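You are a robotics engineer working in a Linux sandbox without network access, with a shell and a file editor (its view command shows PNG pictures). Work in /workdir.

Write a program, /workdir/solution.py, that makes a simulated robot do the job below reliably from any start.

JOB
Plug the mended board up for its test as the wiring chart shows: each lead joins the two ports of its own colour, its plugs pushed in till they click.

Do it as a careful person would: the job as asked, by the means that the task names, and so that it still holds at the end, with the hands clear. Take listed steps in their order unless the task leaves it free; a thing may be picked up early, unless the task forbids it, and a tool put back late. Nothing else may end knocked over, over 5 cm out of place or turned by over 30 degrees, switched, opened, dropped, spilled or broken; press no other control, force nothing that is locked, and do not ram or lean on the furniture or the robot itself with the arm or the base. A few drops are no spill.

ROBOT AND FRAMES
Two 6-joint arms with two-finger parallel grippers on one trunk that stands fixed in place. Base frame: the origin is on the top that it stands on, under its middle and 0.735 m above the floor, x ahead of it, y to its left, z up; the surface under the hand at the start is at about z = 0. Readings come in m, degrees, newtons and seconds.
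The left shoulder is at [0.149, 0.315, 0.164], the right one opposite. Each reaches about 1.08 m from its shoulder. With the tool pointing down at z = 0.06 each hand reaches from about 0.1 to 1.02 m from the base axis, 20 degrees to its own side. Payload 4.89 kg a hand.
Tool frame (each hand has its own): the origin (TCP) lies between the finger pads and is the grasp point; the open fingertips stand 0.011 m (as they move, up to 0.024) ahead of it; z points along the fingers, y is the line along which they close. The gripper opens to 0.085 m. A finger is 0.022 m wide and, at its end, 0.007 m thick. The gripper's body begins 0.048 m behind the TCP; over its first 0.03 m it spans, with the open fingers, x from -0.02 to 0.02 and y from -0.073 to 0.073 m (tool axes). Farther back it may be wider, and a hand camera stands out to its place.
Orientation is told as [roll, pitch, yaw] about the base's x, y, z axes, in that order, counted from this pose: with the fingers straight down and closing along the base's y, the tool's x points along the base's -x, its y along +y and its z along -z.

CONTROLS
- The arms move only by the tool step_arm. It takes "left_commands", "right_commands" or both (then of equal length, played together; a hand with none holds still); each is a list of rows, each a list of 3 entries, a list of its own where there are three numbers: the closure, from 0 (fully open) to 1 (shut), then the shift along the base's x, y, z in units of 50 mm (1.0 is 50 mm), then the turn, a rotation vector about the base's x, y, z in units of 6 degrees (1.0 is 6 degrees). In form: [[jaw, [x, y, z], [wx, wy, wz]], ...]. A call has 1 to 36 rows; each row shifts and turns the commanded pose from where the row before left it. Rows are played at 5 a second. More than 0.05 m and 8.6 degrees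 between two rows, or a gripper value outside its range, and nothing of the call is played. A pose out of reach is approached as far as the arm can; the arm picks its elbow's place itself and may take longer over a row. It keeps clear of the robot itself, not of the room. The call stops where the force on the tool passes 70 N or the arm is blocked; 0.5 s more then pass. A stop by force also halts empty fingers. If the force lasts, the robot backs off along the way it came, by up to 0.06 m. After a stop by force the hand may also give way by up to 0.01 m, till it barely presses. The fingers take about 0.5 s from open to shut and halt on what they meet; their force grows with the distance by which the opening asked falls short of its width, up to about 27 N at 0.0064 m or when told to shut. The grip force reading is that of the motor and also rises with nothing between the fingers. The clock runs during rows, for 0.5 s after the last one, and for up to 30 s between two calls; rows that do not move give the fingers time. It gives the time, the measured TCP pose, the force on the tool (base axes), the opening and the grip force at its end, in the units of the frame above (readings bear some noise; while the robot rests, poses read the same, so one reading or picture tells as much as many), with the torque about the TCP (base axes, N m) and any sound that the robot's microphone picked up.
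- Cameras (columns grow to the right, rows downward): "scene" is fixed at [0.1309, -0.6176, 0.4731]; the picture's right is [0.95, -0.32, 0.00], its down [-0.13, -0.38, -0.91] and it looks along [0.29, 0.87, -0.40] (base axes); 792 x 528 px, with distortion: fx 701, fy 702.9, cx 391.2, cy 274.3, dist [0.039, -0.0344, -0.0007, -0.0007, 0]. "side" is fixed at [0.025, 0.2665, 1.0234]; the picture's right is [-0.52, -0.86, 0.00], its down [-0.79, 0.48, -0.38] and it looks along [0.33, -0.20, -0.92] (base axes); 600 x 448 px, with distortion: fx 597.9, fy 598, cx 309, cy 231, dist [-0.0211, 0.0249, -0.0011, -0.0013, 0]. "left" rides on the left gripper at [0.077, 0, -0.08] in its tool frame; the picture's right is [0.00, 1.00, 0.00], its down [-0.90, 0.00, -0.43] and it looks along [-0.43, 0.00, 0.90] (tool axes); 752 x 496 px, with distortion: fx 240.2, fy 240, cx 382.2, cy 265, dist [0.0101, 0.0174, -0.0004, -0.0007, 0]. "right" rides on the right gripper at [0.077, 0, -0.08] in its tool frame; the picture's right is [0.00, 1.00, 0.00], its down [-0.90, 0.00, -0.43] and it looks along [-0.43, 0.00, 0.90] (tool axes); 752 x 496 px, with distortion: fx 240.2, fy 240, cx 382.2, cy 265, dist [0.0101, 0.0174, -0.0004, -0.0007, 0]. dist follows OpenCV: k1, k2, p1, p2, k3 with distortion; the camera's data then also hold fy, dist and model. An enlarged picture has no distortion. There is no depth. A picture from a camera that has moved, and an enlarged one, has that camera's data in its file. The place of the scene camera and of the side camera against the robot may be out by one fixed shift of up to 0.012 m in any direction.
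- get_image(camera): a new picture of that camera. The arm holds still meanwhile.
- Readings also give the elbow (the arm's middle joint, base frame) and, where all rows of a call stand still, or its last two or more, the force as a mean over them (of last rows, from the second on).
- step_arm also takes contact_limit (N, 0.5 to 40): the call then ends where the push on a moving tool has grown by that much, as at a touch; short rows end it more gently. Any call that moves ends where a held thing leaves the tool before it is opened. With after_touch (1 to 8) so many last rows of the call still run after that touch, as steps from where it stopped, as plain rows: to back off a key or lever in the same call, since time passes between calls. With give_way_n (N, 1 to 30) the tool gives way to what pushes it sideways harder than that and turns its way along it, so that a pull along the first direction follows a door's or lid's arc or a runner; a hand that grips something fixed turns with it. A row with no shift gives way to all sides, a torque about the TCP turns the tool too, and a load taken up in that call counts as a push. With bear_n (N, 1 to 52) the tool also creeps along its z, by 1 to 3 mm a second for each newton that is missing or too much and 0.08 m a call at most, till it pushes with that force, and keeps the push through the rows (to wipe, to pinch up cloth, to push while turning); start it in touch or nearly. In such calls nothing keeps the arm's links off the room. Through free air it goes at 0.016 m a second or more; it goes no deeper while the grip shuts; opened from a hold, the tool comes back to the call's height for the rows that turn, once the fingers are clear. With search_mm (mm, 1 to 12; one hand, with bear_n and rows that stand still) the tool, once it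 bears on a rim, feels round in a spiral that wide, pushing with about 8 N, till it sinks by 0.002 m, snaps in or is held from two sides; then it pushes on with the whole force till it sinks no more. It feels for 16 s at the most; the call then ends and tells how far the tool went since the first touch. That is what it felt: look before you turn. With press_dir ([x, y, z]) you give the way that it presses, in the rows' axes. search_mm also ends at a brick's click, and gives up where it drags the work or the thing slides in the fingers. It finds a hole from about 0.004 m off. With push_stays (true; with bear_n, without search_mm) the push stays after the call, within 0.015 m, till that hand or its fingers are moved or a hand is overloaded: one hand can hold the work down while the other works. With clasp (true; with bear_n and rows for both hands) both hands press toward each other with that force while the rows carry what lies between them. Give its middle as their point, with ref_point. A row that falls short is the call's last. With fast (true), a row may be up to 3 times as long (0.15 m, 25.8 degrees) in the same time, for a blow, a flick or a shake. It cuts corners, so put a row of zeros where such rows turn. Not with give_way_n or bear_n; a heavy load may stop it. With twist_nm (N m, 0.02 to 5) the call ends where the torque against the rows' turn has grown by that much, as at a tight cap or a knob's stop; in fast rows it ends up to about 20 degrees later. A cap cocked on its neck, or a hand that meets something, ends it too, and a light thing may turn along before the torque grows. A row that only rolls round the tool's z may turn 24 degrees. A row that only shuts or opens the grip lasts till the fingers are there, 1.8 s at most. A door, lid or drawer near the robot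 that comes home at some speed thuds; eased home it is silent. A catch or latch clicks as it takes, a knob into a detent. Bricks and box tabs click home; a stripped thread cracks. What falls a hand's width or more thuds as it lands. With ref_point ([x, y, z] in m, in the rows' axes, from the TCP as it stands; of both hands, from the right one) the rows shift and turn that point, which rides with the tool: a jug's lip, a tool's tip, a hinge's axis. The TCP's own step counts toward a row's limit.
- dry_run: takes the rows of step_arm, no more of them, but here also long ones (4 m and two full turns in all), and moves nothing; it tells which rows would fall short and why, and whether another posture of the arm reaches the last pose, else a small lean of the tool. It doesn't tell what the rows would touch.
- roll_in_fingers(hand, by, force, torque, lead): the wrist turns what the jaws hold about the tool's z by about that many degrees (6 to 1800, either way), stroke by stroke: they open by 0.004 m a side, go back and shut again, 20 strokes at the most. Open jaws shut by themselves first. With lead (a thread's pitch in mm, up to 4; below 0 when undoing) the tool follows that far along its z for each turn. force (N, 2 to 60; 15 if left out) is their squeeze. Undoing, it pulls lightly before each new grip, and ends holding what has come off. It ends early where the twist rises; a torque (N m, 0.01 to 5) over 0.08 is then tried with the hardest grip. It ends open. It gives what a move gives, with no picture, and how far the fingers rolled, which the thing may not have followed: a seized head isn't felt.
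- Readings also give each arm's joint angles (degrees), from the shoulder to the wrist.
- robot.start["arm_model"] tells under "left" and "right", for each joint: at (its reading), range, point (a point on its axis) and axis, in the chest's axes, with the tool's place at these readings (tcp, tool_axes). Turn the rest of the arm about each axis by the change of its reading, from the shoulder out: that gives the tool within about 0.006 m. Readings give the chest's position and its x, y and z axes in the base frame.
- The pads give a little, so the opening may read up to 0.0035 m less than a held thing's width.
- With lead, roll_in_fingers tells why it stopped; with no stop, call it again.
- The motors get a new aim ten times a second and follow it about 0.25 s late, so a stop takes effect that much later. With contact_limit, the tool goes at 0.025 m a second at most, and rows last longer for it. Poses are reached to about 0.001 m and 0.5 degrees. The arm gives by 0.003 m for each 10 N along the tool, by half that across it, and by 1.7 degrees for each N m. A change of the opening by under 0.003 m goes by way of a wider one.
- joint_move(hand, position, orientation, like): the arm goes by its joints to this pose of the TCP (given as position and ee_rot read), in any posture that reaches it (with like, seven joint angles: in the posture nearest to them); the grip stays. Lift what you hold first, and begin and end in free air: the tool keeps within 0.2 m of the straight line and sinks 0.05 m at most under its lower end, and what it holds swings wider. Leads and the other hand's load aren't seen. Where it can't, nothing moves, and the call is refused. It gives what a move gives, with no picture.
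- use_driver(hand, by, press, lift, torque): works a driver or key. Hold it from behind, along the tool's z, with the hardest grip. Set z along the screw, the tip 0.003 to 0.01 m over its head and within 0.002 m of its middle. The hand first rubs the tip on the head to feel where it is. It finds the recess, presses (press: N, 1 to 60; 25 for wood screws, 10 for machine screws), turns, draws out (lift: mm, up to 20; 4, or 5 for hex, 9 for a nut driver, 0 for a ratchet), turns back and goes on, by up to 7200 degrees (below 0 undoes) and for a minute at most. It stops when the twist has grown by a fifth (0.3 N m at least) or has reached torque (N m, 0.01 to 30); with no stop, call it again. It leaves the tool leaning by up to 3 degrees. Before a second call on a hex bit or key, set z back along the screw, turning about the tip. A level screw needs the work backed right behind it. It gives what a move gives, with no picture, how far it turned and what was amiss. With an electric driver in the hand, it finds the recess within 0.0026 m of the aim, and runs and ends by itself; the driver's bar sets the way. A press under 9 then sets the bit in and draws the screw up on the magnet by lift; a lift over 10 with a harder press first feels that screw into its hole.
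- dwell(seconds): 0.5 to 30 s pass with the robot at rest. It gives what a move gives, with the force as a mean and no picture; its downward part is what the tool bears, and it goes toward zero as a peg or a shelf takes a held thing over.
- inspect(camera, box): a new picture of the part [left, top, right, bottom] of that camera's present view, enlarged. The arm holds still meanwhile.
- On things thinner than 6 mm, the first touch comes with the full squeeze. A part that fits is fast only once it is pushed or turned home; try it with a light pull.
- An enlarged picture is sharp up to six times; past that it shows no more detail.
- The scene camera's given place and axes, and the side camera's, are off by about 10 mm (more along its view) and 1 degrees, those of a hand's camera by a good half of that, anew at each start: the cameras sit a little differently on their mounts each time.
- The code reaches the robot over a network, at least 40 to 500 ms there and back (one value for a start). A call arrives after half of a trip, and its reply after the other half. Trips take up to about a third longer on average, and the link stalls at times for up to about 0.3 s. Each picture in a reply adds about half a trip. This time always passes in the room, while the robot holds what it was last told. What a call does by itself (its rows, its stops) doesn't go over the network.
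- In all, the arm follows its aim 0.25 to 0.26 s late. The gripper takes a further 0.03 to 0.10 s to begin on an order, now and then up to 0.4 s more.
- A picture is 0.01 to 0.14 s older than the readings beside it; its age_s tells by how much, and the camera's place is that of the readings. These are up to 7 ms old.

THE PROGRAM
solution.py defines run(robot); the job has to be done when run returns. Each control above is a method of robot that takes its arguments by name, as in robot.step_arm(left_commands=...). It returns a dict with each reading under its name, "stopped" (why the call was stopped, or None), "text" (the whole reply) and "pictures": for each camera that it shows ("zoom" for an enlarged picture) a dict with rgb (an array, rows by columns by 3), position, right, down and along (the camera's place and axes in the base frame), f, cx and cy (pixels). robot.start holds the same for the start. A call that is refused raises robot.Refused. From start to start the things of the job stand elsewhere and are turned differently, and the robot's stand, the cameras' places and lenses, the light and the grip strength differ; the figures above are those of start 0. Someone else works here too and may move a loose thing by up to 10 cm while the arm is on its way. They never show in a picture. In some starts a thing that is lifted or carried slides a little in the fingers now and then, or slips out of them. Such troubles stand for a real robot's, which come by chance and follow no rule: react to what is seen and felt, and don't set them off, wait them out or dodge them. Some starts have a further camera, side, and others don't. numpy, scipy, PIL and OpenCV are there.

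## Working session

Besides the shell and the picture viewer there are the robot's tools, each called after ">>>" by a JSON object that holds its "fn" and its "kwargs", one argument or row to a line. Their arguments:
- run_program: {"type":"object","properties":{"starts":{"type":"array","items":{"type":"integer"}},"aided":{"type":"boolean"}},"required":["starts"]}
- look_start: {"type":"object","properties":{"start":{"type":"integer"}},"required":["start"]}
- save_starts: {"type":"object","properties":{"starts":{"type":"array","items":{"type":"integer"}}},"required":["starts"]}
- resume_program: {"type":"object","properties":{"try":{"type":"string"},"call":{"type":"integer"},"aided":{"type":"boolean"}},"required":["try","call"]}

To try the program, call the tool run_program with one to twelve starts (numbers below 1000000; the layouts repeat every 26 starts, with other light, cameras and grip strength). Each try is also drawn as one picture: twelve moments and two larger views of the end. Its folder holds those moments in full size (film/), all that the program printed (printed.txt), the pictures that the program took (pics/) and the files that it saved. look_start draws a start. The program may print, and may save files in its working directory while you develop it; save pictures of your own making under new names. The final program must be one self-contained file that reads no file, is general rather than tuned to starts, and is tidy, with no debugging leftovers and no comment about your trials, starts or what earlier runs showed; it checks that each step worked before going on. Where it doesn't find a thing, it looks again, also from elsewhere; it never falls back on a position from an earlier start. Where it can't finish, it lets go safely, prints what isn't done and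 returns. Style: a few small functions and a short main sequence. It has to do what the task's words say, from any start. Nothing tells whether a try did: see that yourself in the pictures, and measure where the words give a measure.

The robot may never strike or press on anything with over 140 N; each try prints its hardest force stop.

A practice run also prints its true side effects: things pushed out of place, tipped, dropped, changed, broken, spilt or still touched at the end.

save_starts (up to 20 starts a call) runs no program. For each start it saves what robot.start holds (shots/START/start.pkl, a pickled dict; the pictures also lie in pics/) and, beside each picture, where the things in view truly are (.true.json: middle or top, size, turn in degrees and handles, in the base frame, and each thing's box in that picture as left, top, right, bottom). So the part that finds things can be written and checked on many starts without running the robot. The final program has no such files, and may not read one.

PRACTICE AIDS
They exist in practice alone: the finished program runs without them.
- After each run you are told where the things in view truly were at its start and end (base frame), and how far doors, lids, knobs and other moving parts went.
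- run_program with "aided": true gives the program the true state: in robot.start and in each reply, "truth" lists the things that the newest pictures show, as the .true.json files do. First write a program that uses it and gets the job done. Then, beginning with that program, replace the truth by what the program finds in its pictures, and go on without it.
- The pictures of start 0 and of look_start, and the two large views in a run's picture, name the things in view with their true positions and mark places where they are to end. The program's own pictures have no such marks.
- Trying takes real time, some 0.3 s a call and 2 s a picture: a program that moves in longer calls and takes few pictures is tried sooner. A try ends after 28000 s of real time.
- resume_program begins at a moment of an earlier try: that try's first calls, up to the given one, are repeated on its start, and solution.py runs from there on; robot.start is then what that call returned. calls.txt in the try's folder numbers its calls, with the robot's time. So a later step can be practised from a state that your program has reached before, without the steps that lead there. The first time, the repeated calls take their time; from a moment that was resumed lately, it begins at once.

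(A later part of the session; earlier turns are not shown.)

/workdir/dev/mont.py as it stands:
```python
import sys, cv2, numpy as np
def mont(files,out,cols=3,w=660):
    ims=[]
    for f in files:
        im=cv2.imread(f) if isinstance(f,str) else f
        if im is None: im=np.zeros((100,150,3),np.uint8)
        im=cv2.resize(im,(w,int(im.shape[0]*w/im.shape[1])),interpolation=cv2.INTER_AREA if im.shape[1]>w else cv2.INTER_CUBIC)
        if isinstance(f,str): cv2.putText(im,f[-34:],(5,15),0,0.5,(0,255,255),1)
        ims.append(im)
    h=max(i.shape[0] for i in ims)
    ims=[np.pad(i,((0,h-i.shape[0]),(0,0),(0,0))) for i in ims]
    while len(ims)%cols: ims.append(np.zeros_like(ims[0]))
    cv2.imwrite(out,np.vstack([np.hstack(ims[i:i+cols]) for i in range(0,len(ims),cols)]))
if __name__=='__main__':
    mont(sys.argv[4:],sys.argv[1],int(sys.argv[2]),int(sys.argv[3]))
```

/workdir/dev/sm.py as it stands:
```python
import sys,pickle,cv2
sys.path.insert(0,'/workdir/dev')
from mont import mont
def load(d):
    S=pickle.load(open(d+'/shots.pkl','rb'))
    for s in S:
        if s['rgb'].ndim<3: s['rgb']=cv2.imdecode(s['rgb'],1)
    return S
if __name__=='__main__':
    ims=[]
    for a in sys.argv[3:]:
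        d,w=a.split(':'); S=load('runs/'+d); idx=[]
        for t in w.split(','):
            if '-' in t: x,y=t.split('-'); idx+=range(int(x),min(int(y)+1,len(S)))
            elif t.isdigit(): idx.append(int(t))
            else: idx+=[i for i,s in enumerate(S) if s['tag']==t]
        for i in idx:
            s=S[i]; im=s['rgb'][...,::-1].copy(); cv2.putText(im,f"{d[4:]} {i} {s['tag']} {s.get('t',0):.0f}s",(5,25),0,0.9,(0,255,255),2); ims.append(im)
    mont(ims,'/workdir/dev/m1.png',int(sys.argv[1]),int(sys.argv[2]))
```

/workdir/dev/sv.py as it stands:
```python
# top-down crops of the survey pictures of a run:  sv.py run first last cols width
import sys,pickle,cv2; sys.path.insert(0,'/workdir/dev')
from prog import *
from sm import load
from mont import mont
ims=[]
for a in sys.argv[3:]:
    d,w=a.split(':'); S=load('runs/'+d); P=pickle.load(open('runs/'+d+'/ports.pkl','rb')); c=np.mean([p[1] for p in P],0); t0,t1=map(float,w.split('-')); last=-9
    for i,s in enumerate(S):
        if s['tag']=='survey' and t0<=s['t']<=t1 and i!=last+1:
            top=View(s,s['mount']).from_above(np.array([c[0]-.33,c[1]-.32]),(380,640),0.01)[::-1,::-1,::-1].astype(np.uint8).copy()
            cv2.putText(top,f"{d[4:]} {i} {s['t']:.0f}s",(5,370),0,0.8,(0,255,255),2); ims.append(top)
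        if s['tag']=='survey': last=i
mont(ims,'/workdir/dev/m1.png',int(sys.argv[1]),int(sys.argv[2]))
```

>>> {"fn": "run_program", "kwargs": {
  "starts": [29,38,35,32,33,37,46,43,44,47,48,45],
  "aided": true
}}

```text
start 29: the program ran to its end; ended at 326 s after 203 calls; force stops 0; side effects: none; picture: runs/021_start29/film.png
truly, at the start (base frame, m): blue lead middle [0.27, 0.128, 0.003]; blue plug middle [0.368, 0.168, 0.006], turned -94.0 degrees; blue plug middle [0.364, 0.116, 0.006], turned -94.0 degrees; green lead middle [0.259, 0.382, 0.003]; green plug middle [0.359, 0.397, 0.006], turned -96.0 degrees; green plug middle [0.353, 0.346, 0.006], turned -96.0 degrees; yellow lead middle [0.26, -0.111, 0.003]; yellow plug middle [0.331, -0.039, 0.006], turned -60.0 degrees; yellow plug middle [0.357, -0.084, 0.006], turned -60.0 degrees; red lead middle [0.207, 0.249, 0.003]; red plug middle [0.302, 0.212, 0.006], turned -126.0 degrees; red plug middle [0.271, 0.17, 0.006], turned -126.0 degrees; wiring chart middle [0.593, 0.17, 0.133], turned -90.0 degrees; red scrap tray middle [0.32, 0.595, 0.014], turned -90.0 degrees; new copper stator middle [0.41, 0.715, 0.019], turned -90.0 degrees; burnt stator middle [0.235, 0.715, 0.019], turned -90.0 degrees
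truly, at the end (base frame, m): blue lead middle [0.307, 0.334, 0.029]; blue plug middle [0.379, 0.236, 0.032], turned -90.0 degrees; blue plug middle [0.379, 0.425, 0.032], turned -90.0 degrees; green lead middle [0.286, 0.256, 0.016]; green plug middle [0.379, 0.32, 0.032], turned -90.0 degrees; green plug middle [0.379, 0.192, 0.032], turned -90.0 degrees; yellow lead middle [0.291, 0.063, 0.016]; yellow plug middle [0.379, 0.148, 0.032], turned -90.0 degrees; yellow plug middle [0.379, 0.02, 0.032], turned -90.0 degrees; red lead middle [0.295, 0.023, 0.017]; red plug middle [0.378, 0.104, 0.03], turned -91.0 degrees; red plug middle [0.379, -0.085, 0.032], turned -90.0 degrees; wiring chart middle [0.593, 0.17, 0.133], turned -90.0 degrees; power board leaflet middle [0.549, -0.49, 0.133], turned -90.0 degrees; white block capacitor middle [0.325, -0.32, 0.018], turned -90.0 degrees; blue relay middle [0.325, -0.25, 0.014], turned -90.0 degrees
All four leads are plugged in.

start 38: the program ran to its end; ended at 361 s after 230 calls; force stops 0; side effects: none; picture: runs/021_start38/film.png
truly, at the start (base frame, m): blue lead middle [0.25, 0.039, 0.003]; blue plug middle [0.342, 0.082, 0.006], turned -80.0 degrees; blue plug middle [0.351, 0.031, 0.006], turned -80.0 degrees; green lead middle [0.253, 0.339, 0.003]; green plug middle [0.35, 0.365, 0.006], turned -90.0 degrees; green plug middle [0.35, 0.313, 0.006], turned -90.0 degrees; yellow lead middle [0.245, -0.044, 0.003]; yellow plug middle [0.345, -0.053, 0.006], turned -110.0 degrees; yellow plug middle [0.327, -0.102, 0.006], turned -110.0 degrees; red lead middle [0.256, 0.154, 0.003]; red plug middle [0.333, 0.22, 0.006], turned -65.0 degrees; red plug middle [0.356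, 0.173, 0.006], turned -65.0 degrees; wiring chart middle [0.589, 0.16, 0.133], turned -90.0 degrees; red scrap tray middle [0.32, 0.595, 0.014], turned -90.0 degrees; new copper stator middle [0.41, 0.715, 0.019], turned -90.0 degrees; burnt stator middle [0.235, 0.715, 0.019], turned -90.0 degrees
truly, at the end (base frame, m): blue lead middle [0.306, 0.333, 0.031]; blue plug middle [0.379, 0.236, 0.032], turned -91.0 degrees; blue plug middle [0.379, 0.425, 0.032], turned -90.0 degrees; green lead middle [0.286, 0.256, 0.016]; green plug middle [0.379, 0.32, 0.032], turned -90.0 degrees; green plug middle [0.379, 0.192, 0.032], turned -90.0 degrees; yellow lead middle [0.285, 0.083, 0.014]; yellow plug middle [0.377, 0.148, 0.03], turned -88.0 degrees; yellow plug middle [0.379, 0.02, 0.032], turned -90.0 degrees; red lead middle [0.292, 0.011, 0.019]; red plug middle [0.379, 0.104, 0.032], turned -90.0 degrees; red plug middle [0.379, -0.085, 0.032], turned -90.0 degrees; wiring chart middle [0.589, 0.16, 0.133], turned -90.0 degrees; white block capacitor middle [0.325, -0.32, 0.018], turned -90.0 degrees; power board leaflet middle [0.549, -0.49, 0.133], turned -90.0 degrees; finned heat sink middle [0.215, -0.305, 0.02], turned -90.0 degrees
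All four leads are plugged in.

start 35: the program ran to its end; ended at 429 s after 218 calls; force stops 0; side effects: none; picture: runs/021_start35/film.png
truly, at the start (base frame, m): blue lead middle [0.249, 0.098, 0.003]; blue plug middle [0.338, 0.147, 0.006], turned -76.0 degrees; blue plug middle [0.35, 0.096, 0.006], turned -76.0 degrees; green lead middle [0.307, 0.468, 0.003]; green plug middle [0.405, 0.443, 0.006], turned -119.0 degrees; green plug middle [0.38, 0.398, 0.006], turned -119.0 degrees; yellow lead middle [0.246, -0.027, 0.003]; yellow plug middle [0.332, 0.026, 0.006], turned -74.0 degrees; yellow plug middle [0.347, -0.024, 0.006], turned -74.0 degrees; red lead middle [0.233, 0.204, 0.003]; red plug middle [0.314, 0.265, 0.006], turned -68.0 degrees; red plug middle [0.334, 0.217, 0.006], turned -68.0 degrees; red scrap tray middle [0.37, 0.645, 0.014], turned -90.0 degrees; new copper stator middle [0.46, 0.765, 0.019], turned -90.0 degrees; wiring chart middle [0.642, 0.239, 0.133], turned -90.0 degrees; burnt stator middle [0.285, 0.765, 0.019], turned -90.0 degrees
truly, at the end (base frame, m): blue lead middle [0.359, 0.388, 0.031]; blue plug middle [0.429, 0.286, 0.032], turned -91.0 degrees; blue plug middle [0.429, 0.475, 0.032], turned -90.0 degrees; green lead middle [0.336, 0.305, 0.017]; green plug middle [0.429, 0.37, 0.032], turned -90.0 degrees; green plug middle [0.429, 0.242, 0.032], turned -90.0 degrees; yellow lead middle [0.336, 0.133, 0.017]; yellow plug middle [0.429, 0.198, 0.032], turned -89.0 degrees; yellow plug middle [0.429, 0.07, 0.032], turned -90.0 degrees; red lead middle [0.354, 0.058, 0.031]; red plug middle [0.429, -0.035, 0.032], turned -90.0 degrees; red plug middle [0.429, 0.154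, 0.033], turned -89.0 degrees; wiring chart middle [0.642, 0.239, 0.133], turned -90.0 degrees; white block capacitor middle [0.375, -0.27, 0.018], turned -90.0 degrees; power board leaflet middle [0.599, -0.44, 0.133], turned -90.0 degrees; finned heat sink middle [0.265, -0.255, 0.02], turned -90.0 degrees
All four leads are plugged in.

start 32: the program ran to its end; ended at 417 s after 219 calls; force stops 0; side effects: none; picture: runs/021_start32/film.png
truly, at the start (base frame, m): blue lead middle [0.264, 0.053, 0.003]; blue plug middle [0.35, 0.106, 0.006], turned -73.0 degrees; blue plug middle [0.365, 0.056, 0.006], turned -73.0 degrees; green lead middle [0.263, 0.368, 0.003]; green plug middle [0.354, 0.409, 0.006], turned -80.0 degrees; green plug middle [0.364, 0.359, 0.006], turned -85.0 degrees; yellow lead middle [0.216, -0.065, 0.003]; yellow plug middle [0.309, -0.025, 0.006], turned -81.0 degrees; yellow plug middle [0.317, -0.076, 0.006], turned -81.0 degrees; red lead middle [0.193, 0.254, 0.003]; red plug middle [0.28, 0.294, 0.006], turned -82.0 degrees; red plug middle [0.297, 0.255, 0.006], turned -81.0 degrees; wiring chart middle [0.6, 0.162, 0.133], turned -89.0 degrees; new copper stator middle [0.41, 0.715, 0.019], turned -90.0 degrees; red scrap tray middle [0.32, 0.595, 0.014], turned -90.0 degrees; blower motor leaflet middle [0.584, 0.88, 0.133], turned -90.0 degrees
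truly, at the end (base frame, m): blue lead middle [0.305, 0.333, 0.031]; blue plug middle [0.379, 0.236, 0.032], turned -90.0 degrees; blue plug middle [0.379, 0.425, 0.032], turned -90.0 degrees; green lead middle [0.286, 0.255, 0.016]; green plug middle [0.379, 0.32, 0.032], turned -90.0 degrees; green plug middle [0.379, 0.192, 0.032], turned -90.0 degrees; yellow lead middle [0.286, 0.084, 0.017]; yellow plug middle [0.379, 0.148, 0.032], turned -89.0 degrees; yellow plug middle [0.379, 0.02, 0.032], turned -90.0 degrees; red lead middle [0.306, 0.01, 0.029]; red plug middle [0.379, -0.085, 0.032], turned -90.0 degrees; red plug middle [0.379, 0.104, 0.032], turned -90.0 degrees; wiring chart middle [0.6, 0.162, 0.133], turned -89.0 degrees; white block capacitor middle [0.325, -0.32, 0.018], turned -90.0 degrees; power board leaflet middle [0.549, -0.49, 0.133], turned -90.0 degrees; blue relay middle [0.325, -0.25, 0.014], turned -90.0 degrees
All four leads are plugged in.

start 33: the program ran to its end; ended at 481 s after 285 calls; force stops 0; side effects: none; picture: runs/021_start33/film.png
truly, at the start (base frame, m): blue lead middle [0.267, 0.067, 0.003]; blue plug middle [0.368, 0.062, 0.006], turned -108.0 degrees; blue plug middle [0.352, 0.013, 0.006], turned -108.0 degrees; green lead middle [0.259, 0.382, 0.003]; green plug middle [0.333, 0.451, 0.006], turned -62.0 degrees; green plug middle [0.357, 0.404, 0.006], turned -62.0 degrees; yellow lead middle [0.174, -0.015, 0.003]; yellow plug middle [0.269, 0.019, 0.006], turned -85.0 degrees; yellow plug middle [0.273, -0.032, 0.006], turned -85.0 degrees; red lead middle [0.193, 0.19, 0.003]; red plug middle [0.274, 0.251, 0.006], turned -68.0 degrees; red plug middle [0.294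, 0.203, 0.006], turned -68.0 degrees; new copper stator middle [0.41, 0.715, 0.019], turned -90.0 degrees; red scrap tray middle [0.32, 0.595, 0.014], turned -90.0 degrees; blower motor leaflet middle [0.584, 0.88, 0.133], turned -90.0 degrees; burnt stator middle [0.235, 0.715, 0.019], turned -90.0 degrees
truly, at the end (base frame, m): blue lead middle [0.305, 0.335, 0.03]; blue plug middle [0.379, 0.236, 0.032], turned -90.0 degrees; blue plug middle [0.379, 0.425, 0.032], turned -90.0 degrees; green lead middle [0.286, 0.256, 0.016]; green plug middle [0.379, 0.32, 0.032], turned -90.0 degrees; green plug middle [0.379, 0.192, 0.032], turned -90.0 degrees; yellow lead middle [0.286, 0.084, 0.017]; yellow plug middle [0.379, 0.148, 0.032], turned -90.0 degrees; yellow plug middle [0.379, 0.02, 0.033], turned -91.0 degrees; red lead middle [0.306, 0.009, 0.03]; red plug middle [0.379, -0.085, 0.033], turned -90.0 degrees; red plug middle [0.379, 0.104, 0.032], turned -89.0 degrees; wiring chart middle [0.593, 0.17, 0.133], turned -90.0 degrees; power board leaflet middle [0.549, -0.49, 0.133], turned -90.0 degrees; white block capacitor middle [0.325, -0.32, 0.018], turned -90.0 degrees; finned heat sink middle [0.215, -0.305, 0.02], turned -90.0 degrees
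All four leads are plugged in.

start 37: the program ran to its end; ended at 554 s after 277 calls; force stops 0; side effects: none; picture: runs/021_start37/film.png
truly, at the start (base frame, m): blue lead middle [0.247, 0.133, 0.003]; blue plug middle [0.347, 0.125, 0.006], turned -109.0 degrees; blue plug middle [0.33, 0.076, 0.006], turned -109.0 degrees; green lead middle [0.254, 0.462, 0.003]; green plug middle [0.355, 0.461, 0.006], turned -106.0 degrees; green plug middle [0.341, 0.411, 0.006], turned -106.0 degrees; yellow lead middle [0.125, 0.096, 0.003]; yellow plug middle [0.223, 0.07, 0.006], turned -120.0 degrees; yellow plug middle [0.196, 0.025, 0.006], turned -120.0 degrees; red lead middle [0.179, 0.255, 0.003]; red plug middle [0.28, 0.267, 0.006], turned -98.0 degrees; red plug middle [0.272, 0.216, 0.006], turned -98.0 degrees; red scrap tray middle [0.32, 0.645, 0.014], turned -90.0 degrees; new copper stator middle [0.41, 0.765, 0.019], turned -90.0 degrees; burnt stator middle [0.235, 0.765, 0.019], turned -90.0 degrees; wiring chart middle [0.596, 0.247, 0.133], turned -90.0 degrees
truly, at the end (base frame, m): blue lead middle [0.303, 0.382, 0.031]; blue plug middle [0.379, 0.286, 0.032], turned -90.0 degrees; blue plug middle [0.379, 0.475, 0.032], turned -90.0 degrees; green lead middle [0.286, 0.306, 0.016]; green plug middle [0.379, 0.37, 0.032], turned -90.0 degrees; green plug middle [0.379, 0.242, 0.032], turned -90.0 degrees; yellow lead middle [0.287, 0.136, 0.015]; yellow plug middle [0.379, 0.198, 0.032], turned -90.0 degrees; yellow plug middle [0.379, 0.07, 0.032], turned -90.0 degrees; red lead middle [0.306, 0.06, 0.029]; red plug middle [0.379, -0.035, 0.032], turned -90.0 degrees; red plug middle [0.379, 0.154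, 0.032], turned -90.0 degrees; wiring chart middle [0.596, 0.247, 0.133], turned -90.0 degrees; power board leaflet middle [0.549, -0.44, 0.133], turned -90.0 degrees; white block capacitor middle [0.325, -0.27, 0.018], turned -90.0 degrees; finned heat sink middle [0.215, -0.255, 0.02], turned -90.0 degrees
All four leads are plugged in.

start 46: the program ran to its end; ended at 400 s after 214 calls; force stops 0; side effects: none; picture: runs/021_start46/film.png
truly, at the start (base frame, m): blue lead middle [0.209, 0.07, 0.003]; blue plug middle [0.281, 0.091, 0.006], turned -55.0 degrees; blue plug middle [0.311, 0.048, 0.006], turned -55.0 degrees; green lead middle [0.234, 0.295, 0.003]; green plug middle [0.296, 0.373, 0.006], turned -56.0 degrees; green plug middle [0.331, 0.331, 0.006], turned -56.0 degrees; yellow lead middle [0.148, 0.027, 0.003]; yellow plug middle [0.248, 0.041, 0.006], turned -97.0 degrees; yellow plug middle [0.241, -0.01, 0.006], turned -97.0 degrees; red lead middle [0.184, 0.257, 0.004]; red plug middle [0.287, 0.249, 0.006], turned -109.0 degrees; red plug middle [0.266, 0.2, 0.006], turned -108.0 degrees; wiring chart middle [0.592, 0.155, 0.133], turned -89.0 degrees; new copper stator middle [0.41, 0.715, 0.019], turned -90.0 degrees; red scrap tray middle [0.32, 0.595, 0.014], turned -90.0 degrees; blue relay middle [0.325, -0.25, 0.014], turned -90.0 degrees
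truly, at the end (base frame, m): blue lead middle [0.362, 0.358, 0.023]; blue plug middle [0.379, 0.236, 0.032], turned -90.0 degrees; blue plug middle [0.379, 0.425, 0.032], turned -90.0 degrees; green lead middle [0.286, 0.256, 0.017]; green plug middle [0.379, 0.32, 0.032], turned -90.0 degrees; green plug middle [0.379, 0.192, 0.032], turned -90.0 degrees; yellow lead middle [0.286, 0.084, 0.017]; yellow plug middle [0.379, 0.148, 0.032], turned -90.0 degrees; yellow plug middle [0.379, 0.02, 0.032], turned -90.0 degrees; red lead middle [0.336, 0.0, 0.027]; red plug middle [0.379, -0.085, 0.032], turned -90.0 degrees; red plug middle [0.379, 0.104, 0.032], turned -90.0 degrees; wiring chart middle [0.592, 0.155, 0.133], turned -89.0 degrees; white block capacitor middle [0.325, -0.32, 0.018], turned -90.0 degrees; power board leaflet middle [0.549, -0.49, 0.133], turned -90.0 degrees; finned heat sink middle [0.215, -0.305, 0.02], turned -90.0 degrees
All four leads are plugged in.

start 43: the program ran to its end; ended at 350 s after 218 calls; force stops 0; side effects: none; picture: runs/021_start43/film.png
truly, at the start (base frame, m): blue lead middle [0.223, 0.207, 0.003]; blue plug middle [0.324, 0.203, 0.006], turned -107.0 degrees; blue plug middle [0.309, 0.153, 0.006], turned -107.0 degrees; green lead middle [0.253, 0.381, 0.003]; green plug middle [0.329, 0.447, 0.006], turned -64.0 degrees; green plug middle [0.352, 0.401, 0.006], turned -64.0 degrees; yellow lead middle [0.294, 0.03, 0.003]; yellow plug middle [0.382, 0.08, 0.006], turned -75.0 degrees; yellow plug middle [0.395, 0.03, 0.006], turned -75.0 degrees; red lead middle [0.294, 0.291, 0.003]; red plug middle [0.379, 0.345, 0.006], turned -73.0 degrees; red plug middle [0.395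, 0.295, 0.006], turned -73.0 degrees; burnt stator middle [0.285, 0.765, 0.019], turned -90.0 degrees; new copper stator middle [0.46, 0.765, 0.019], turned -90.0 degrees; red scrap tray middle [0.37, 0.645, 0.014], turned -90.0 degrees; wiring chart middle [0.646, 0.248, 0.133], turned -90.0 degrees
truly, at the end (base frame, m): blue lead middle [0.359, 0.39, 0.031]; blue plug middle [0.429, 0.286, 0.032], turned -90.0 degrees; blue plug middle [0.429, 0.475, 0.032], turned -90.0 degrees; green lead middle [0.336, 0.305, 0.017]; green plug middle [0.429, 0.37, 0.032], turned -90.0 degrees; green plug middle [0.429, 0.242, 0.032], turned -90.0 degrees; yellow lead middle [0.336, 0.134, 0.016]; yellow plug middle [0.429, 0.198, 0.032], turned -90.0 degrees; yellow plug middle [0.429, 0.07, 0.032], turned -90.0 degrees; red lead middle [0.357, 0.06, 0.028]; red plug middle [0.429, -0.035, 0.032], turned -90.0 degrees; red plug middle [0.429, 0.154, 0.032], turned -89.0 degrees; wiring chart middle [0.646, 0.248, 0.133], turned -90.0 degrees; white block capacitor middle [0.375, -0.27, 0.018], turned -90.0 degrees; power board leaflet middle [0.599, -0.44, 0.133], turned -90.0 degrees; finned heat sink middle [0.265, -0.255, 0.02], turned -90.0 degrees
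All four leads are plugged in.

start 44: the program ran to its end; ended at 320 s after 204 calls; force stops 0; side effects: none; picture: runs/021_start44/film.png
truly, at the start (base frame, m): blue lead middle [0.284, 0.112, 0.003]; blue plug middle [0.38, 0.142, 0.006], turned -88.0 degrees; blue plug middle [0.382, 0.09, 0.006], turned -88.0 degrees; green lead middle [0.252, 0.382, 0.003]; green plug middle [0.351, 0.362, 0.006], turned -116.0 degrees; green plug middle [0.328, 0.315, 0.006], turned -116.0 degrees; yellow lead middle [0.187, -0.036, 0.003]; yellow plug middle [0.28, 0.004, 0.006], turned -82.0 degrees; yellow plug middle [0.288, -0.048, 0.006], turned -82.0 degrees; red lead middle [0.305, 0.227, 0.003]; red plug middle [0.402, 0.254, 0.006], turned -90.0 degrees; red plug middle [0.403, 0.202, 0.006], turned -90.0 degrees; wiring chart middle [0.64, 0.144, 0.133], turned -90.0 degrees; red scrap tray middle [0.37, 0.595, 0.014], turned -90.0 degrees; new copper stator middle [0.46, 0.715, 0.019], turned -90.0 degrees; burnt stator middle [0.285, 0.715, 0.019], turned -90.0 degrees
truly, at the end (base frame, m): blue lead middle [0.36, 0.342, 0.031]; blue plug middle [0.429, 0.236, 0.032], turned -90.0 degrees; blue plug middle [0.429, 0.425, 0.032], turned -90.0 degrees; green lead middle [0.336, 0.256, 0.017]; green plug middle [0.429, 0.32, 0.032], turned -90.0 degrees; green plug middle [0.429, 0.192, 0.033], turned -90.0 degrees; yellow lead middle [0.336, 0.084, 0.016]; yellow plug middle [0.429, 0.148, 0.032], turned -90.0 degrees; yellow plug middle [0.429, 0.02, 0.032], turned -90.0 degrees; red lead middle [0.356, 0.01, 0.029]; red plug middle [0.429, -0.085, 0.032], turned -90.0 degrees; red plug middle [0.429, 0.104, 0.032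], turned -89.0 degrees; wiring chart middle [0.64, 0.144, 0.133], turned -90.0 degrees; white block capacitor middle [0.375, -0.32, 0.018], turned -90.0 degrees; finned heat sink middle [0.265, -0.305, 0.02], turned -90.0 degrees; blue parts carrier middle [0.32, -0.285, 0.005], turned -90.0 degrees
All four leads are plugged in.

start 47: the program ran to its end; ended at 1611 s after 917 calls; force stops 0; side effects: none; picture: runs/021_start47/film.png
truly, at the start (base frame, m): blue lead middle [0.201, 0.065, 0.003]; blue plug middle [0.284, 0.123, 0.006], turned -70.0 degrees; blue plug middle [0.302, 0.075, 0.006], turned -70.0 degrees; green lead middle [0.23, 0.296, 0.003]; green plug middle [0.306, 0.363, 0.006], turned -64.0 degrees; green plug middle [0.329, 0.317, 0.006], turned -64.0 degrees; yellow lead middle [0.224, -0.126, 0.003]; yellow plug middle [0.307, -0.068, 0.006], turned -70.0 degrees; yellow plug middle [0.324, -0.117, 0.006], turned -70.0 degrees; red lead middle [0.185, 0.185, 0.003]; red plug middle [0.255, 0.258, 0.006], turned -59.0 degrees; red plug middle [0.282, 0.213, 0.006], turned -59.0 degrees; wiring chart middle [0.602, 0.178, 0.133], turned -90.0 degrees; new copper stator middle [0.41, 0.715, 0.019], turned -90.0 degrees; red scrap tray middle [0.32, 0.595, 0.014], turned -90.0 degrees; blower motor leaflet middle [0.584, 0.88, 0.133], turned -90.0 degrees
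truly, at the end (base frame, m): blue lead middle [0.306, 0.333, 0.031]; blue plug middle [0.379, 0.236, 0.032], turned -91.0 degrees; blue plug middle [0.379, 0.425, 0.032], turned -90.0 degrees; green lead middle [0.286, 0.256, 0.016]; green plug middle [0.379, 0.32, 0.032], turned -90.0 degrees; green plug middle [0.379, 0.192, 0.032], turned -90.0 degrees; yellow lead middle [0.285, 0.084, 0.015]; yellow plug middle [0.379, 0.148, 0.031], turned -90.0 degrees; yellow plug middle [0.379, 0.02, 0.031], turned -90.0 degrees; red lead middle [0.263, 0.188, 0.006]; red plug middle [0.359, 0.187, 0.018], turned -104.0 degrees; red plug middle [0.357, 0.191, 0.006], turned -76.0 degrees; wiring chart middle [0.602, 0.178, 0.133], turned -90.0 degrees; white block capacitor middle [0.325, -0.32, 0.018], turned -90.0 degrees; power board leaflet middle [0.549, -0.49, 0.133], turned -90.0 degrees; blue relay middle [0.325, -0.25, 0.014], turned -90.0 degrees
Not done: not plugged in at both ends: red.

start 48: the program ran to its end; ended at 375 s after 219 calls; force stops 0; side effects: none; picture: runs/021_start48/film.png
truly, at the start (base frame, m): blue lead middle [0.23, 0.074, 0.003]; blue plug middle [0.331, 0.072, 0.006], turned -106.0 degrees; blue plug middle [0.317, 0.022, 0.006], turned -106.0 degrees; green lead middle [0.242, 0.458, 0.003]; green plug middle [0.343, 0.457, 0.006], turned -106.0 degrees; green plug middle [0.329, 0.407, 0.006], turned -106.0 degrees; yellow lead middle [0.193, -0.051, 0.003]; yellow plug middle [0.291, -0.027, 0.006], turned -92.0 degrees; yellow plug middle [0.29, -0.079, 0.006], turned -92.0 degrees; red lead middle [0.195, 0.216, 0.003]; red plug middle [0.296, 0.22, 0.006], turned -103.0 degrees; red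 plug middle [0.285, 0.169, 0.006], turned -103.0 degrees; wiring chart middle [0.603, 0.18, 0.133], turned -89.0 degrees; red scrap tray middle [0.32, 0.595, 0.014], turned -90.0 degrees; new copper stator middle [0.41, 0.715, 0.019], turned -90.0 degrees; blue relay middle [0.325, -0.25, 0.014], turned -90.0 degrees
truly, at the end (base frame, m): blue lead middle [0.308, 0.337, 0.031]; blue plug middle [0.379, 0.236, 0.032], turned -90.0 degrees; blue plug middle [0.379, 0.425, 0.032], turned -90.0 degrees; green lead middle [0.286, 0.256, 0.017]; green plug middle [0.379, 0.32, 0.032], turned -90.0 degrees; green plug middle [0.379, 0.192, 0.032], turned -90.0 degrees; yellow lead middle [0.286, 0.084, 0.017]; yellow plug middle [0.379, 0.148, 0.032], turned -90.0 degrees; yellow plug middle [0.379, 0.02, 0.032], turned -90.0 degrees; red lead middle [0.305, 0.009, 0.03]; red plug middle [0.379, -0.085, 0.032], turned -90.0 degrees; red plug middle [0.379, 0.104, 0.032], turned -90.0 degrees; wiring chart middle [0.603, 0.18, 0.133], turned -89.0 degrees; white block capacitor middle [0.325, -0.32, 0.018], turned -90.0 degrees; power board leaflet middle [0.549, -0.49, 0.133], turned -90.0 degrees; finned heat sink middle [0.215, -0.305, 0.02], turned -90.0 degrees
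All four leads are plugged in.

start 45: the program ran to its end; ended at 337 s after 204 calls; force stops 0; side effects: none; picture: runs/021_start45/film.png
truly, at the start (base frame, m): blue lead middle [0.318, 0.316, 0.003]; blue plug middle [0.415, 0.352, 0.006], turned -124.0 degrees; blue plug middle [0.386, 0.308, 0.006], turned -124.0 degrees; green lead middle [0.232, 0.434, 0.003]; green plug middle [0.307, 0.501, 0.006], turned -63.0 degrees; green plug middle [0.331, 0.455, 0.006], turned -63.0 degrees; yellow lead middle [0.296, 0.083, 0.003]; yellow plug middle [0.392, 0.049, 0.006], turned -125.0 degrees; yellow plug middle [0.362, 0.006, 0.006], turned -125.0 degrees; red lead middle [0.253, 0.348, 0.003]; red plug middle [0.336, 0.405, 0.006], turned -70.0 degrees; red plug middle [0.353, 0.357, 0.006], turned -70.0 degrees; blue relay middle [0.375, -0.15, 0.014], turned -90.0 degrees; round buzzer middle [0.32, -0.15, 0.011], turned -90.0 degrees; red scrap tray middle [0.37, 0.695, 0.014], turned -90.0 degrees; wiring chart middle [0.646, 0.277, 0.133], turned -91.0 degrees
truly, at the end (base frame, m): blue lead middle [0.367, 0.428, 0.032]; blue plug middle [0.429, 0.336, 0.032], turned -91.0 degrees; blue plug middle [0.429, 0.525, 0.032], turned -90.0 degrees; green lead middle [0.336, 0.356, 0.016]; green plug middle [0.429, 0.42, 0.032], turned -90.0 degrees; green plug middle [0.429, 0.292, 0.032], turned -90.0 degrees; yellow lead middle [0.336, 0.184, 0.016]; yellow plug middle [0.429, 0.248, 0.032], turned -90.0 degrees; yellow plug middle [0.429, 0.12, 0.032], turned -91.0 degrees; red lead middle [0.355, 0.109, 0.031]; red plug middle [0.429, 0.015, 0.032], turned -90.0 degrees; red plug middle [0.429, 0.204, 0.032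], turned -89.0 degrees; wiring chart middle [0.646, 0.277, 0.133], turned -91.0 degrees; power board leaflet middle [0.599, -0.39, 0.133], turned -90.0 degrees; white block capacitor middle [0.375, -0.22, 0.018], turned -90.0 degrees; finned heat sink middle [0.265, -0.205, 0.02], turned -90.0 degrees
All four leads are plugged in.
```

```bash
cd /workdir; python3 dev/sum.py 021 | cut -c1-700; python3 dev/sv.py 6 320 021_start29:80-300 021_start38:80-290 021_start47:80-400
```

```text
021_start29  b b Y. Y. R. R(-5,0,27). G. G. B. B.++ 1.2+++++
021_start32  b b Y. Y. r[lean25] R. R. G. G. B. B.++++++++
021_start33  b b^!stop Y<n8,p-20>!fail@124 Y. Y. b(-5,0,27)!stop^!stop r!stop R. R.!nosnap. g G. G. B<n10,p9> B(-3,0,27)!stop.++++++++
021_start35  b b Y. Y. b(-42,0,20) R. R. G. G. B. B.++++++++
021_start37  b b^ r Y(-5,4,27)!stop^. Y. R. R. G. G. B<n10,p9> B.++++++++
021_start38  b b Y. Y. R(-5,0,27)!stop!miss@155 R(-3,0,27)!stop!miss@167 R^. R. G. G. B. B.+++ 1.8++++
021_start43  b b Y. Y. R. R. g G. G. B. B.++++++++
021_start44  b!stop b Y. Y. R. R. G. G. B. B.++++++++
021_start45  b Y. Y. R. R. g G. G. B. B(-3,0,27)[yaw-132]!stop.++++++++
021_start46  b^ Y. Y. R^. R[yaw-134]. g[lean25] G. G. B. B.++++ -2.0+ -2.0+
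021_start47  b b Y. Y. r(-5,4,34)!stop R(-5,4,34)^.!nosnap.!nosnap<n8,p-6>!nosnap!fail@240!stop R^.!nosnap<n7,p-7>!nosnap<n7,p-7>!nosnap!fail@321!stop R^.!nosnap<n8,p-8>!nosnap<n8,p-6>!nosnap!fail@403!stop R^.!nosnap<n8,p-6>!nosnap.!nosnap!fail@481!stop R^.!nosnap<n9,p-8>!nosnap<n8,p-7>!nosnap!fail@563!stop R^.!nosnap.!nosnap<n9,p-9>!nosnap!fail@647!stop R^.!nosnap.!nosnap<n9,p-6>!nosnap!fail@720!stop R^.!nosnap.!nosnap.!nosnap!fail@800!stop R^.!nosnap.!nosnap.!nosnap!fail@877!stop R^<n7,p0>!nosnap.!nosnap<n9,p-7>!nosnap!fail@964!stop R^.!nosnap.!nosnap.!nosnap!fail@1041!stop R^.!nosnap.!nosnap<n9,p-7>!nosnap!fail@1118!stop R^.!nosnap.!nosnap.!nosnap!fail@1193!stop g[lean25] G. G. B<n10,p-13
021_start48  b b Y. Y. b(-5,0,27)!stop R. R. G. G. B. B.++++++++
```

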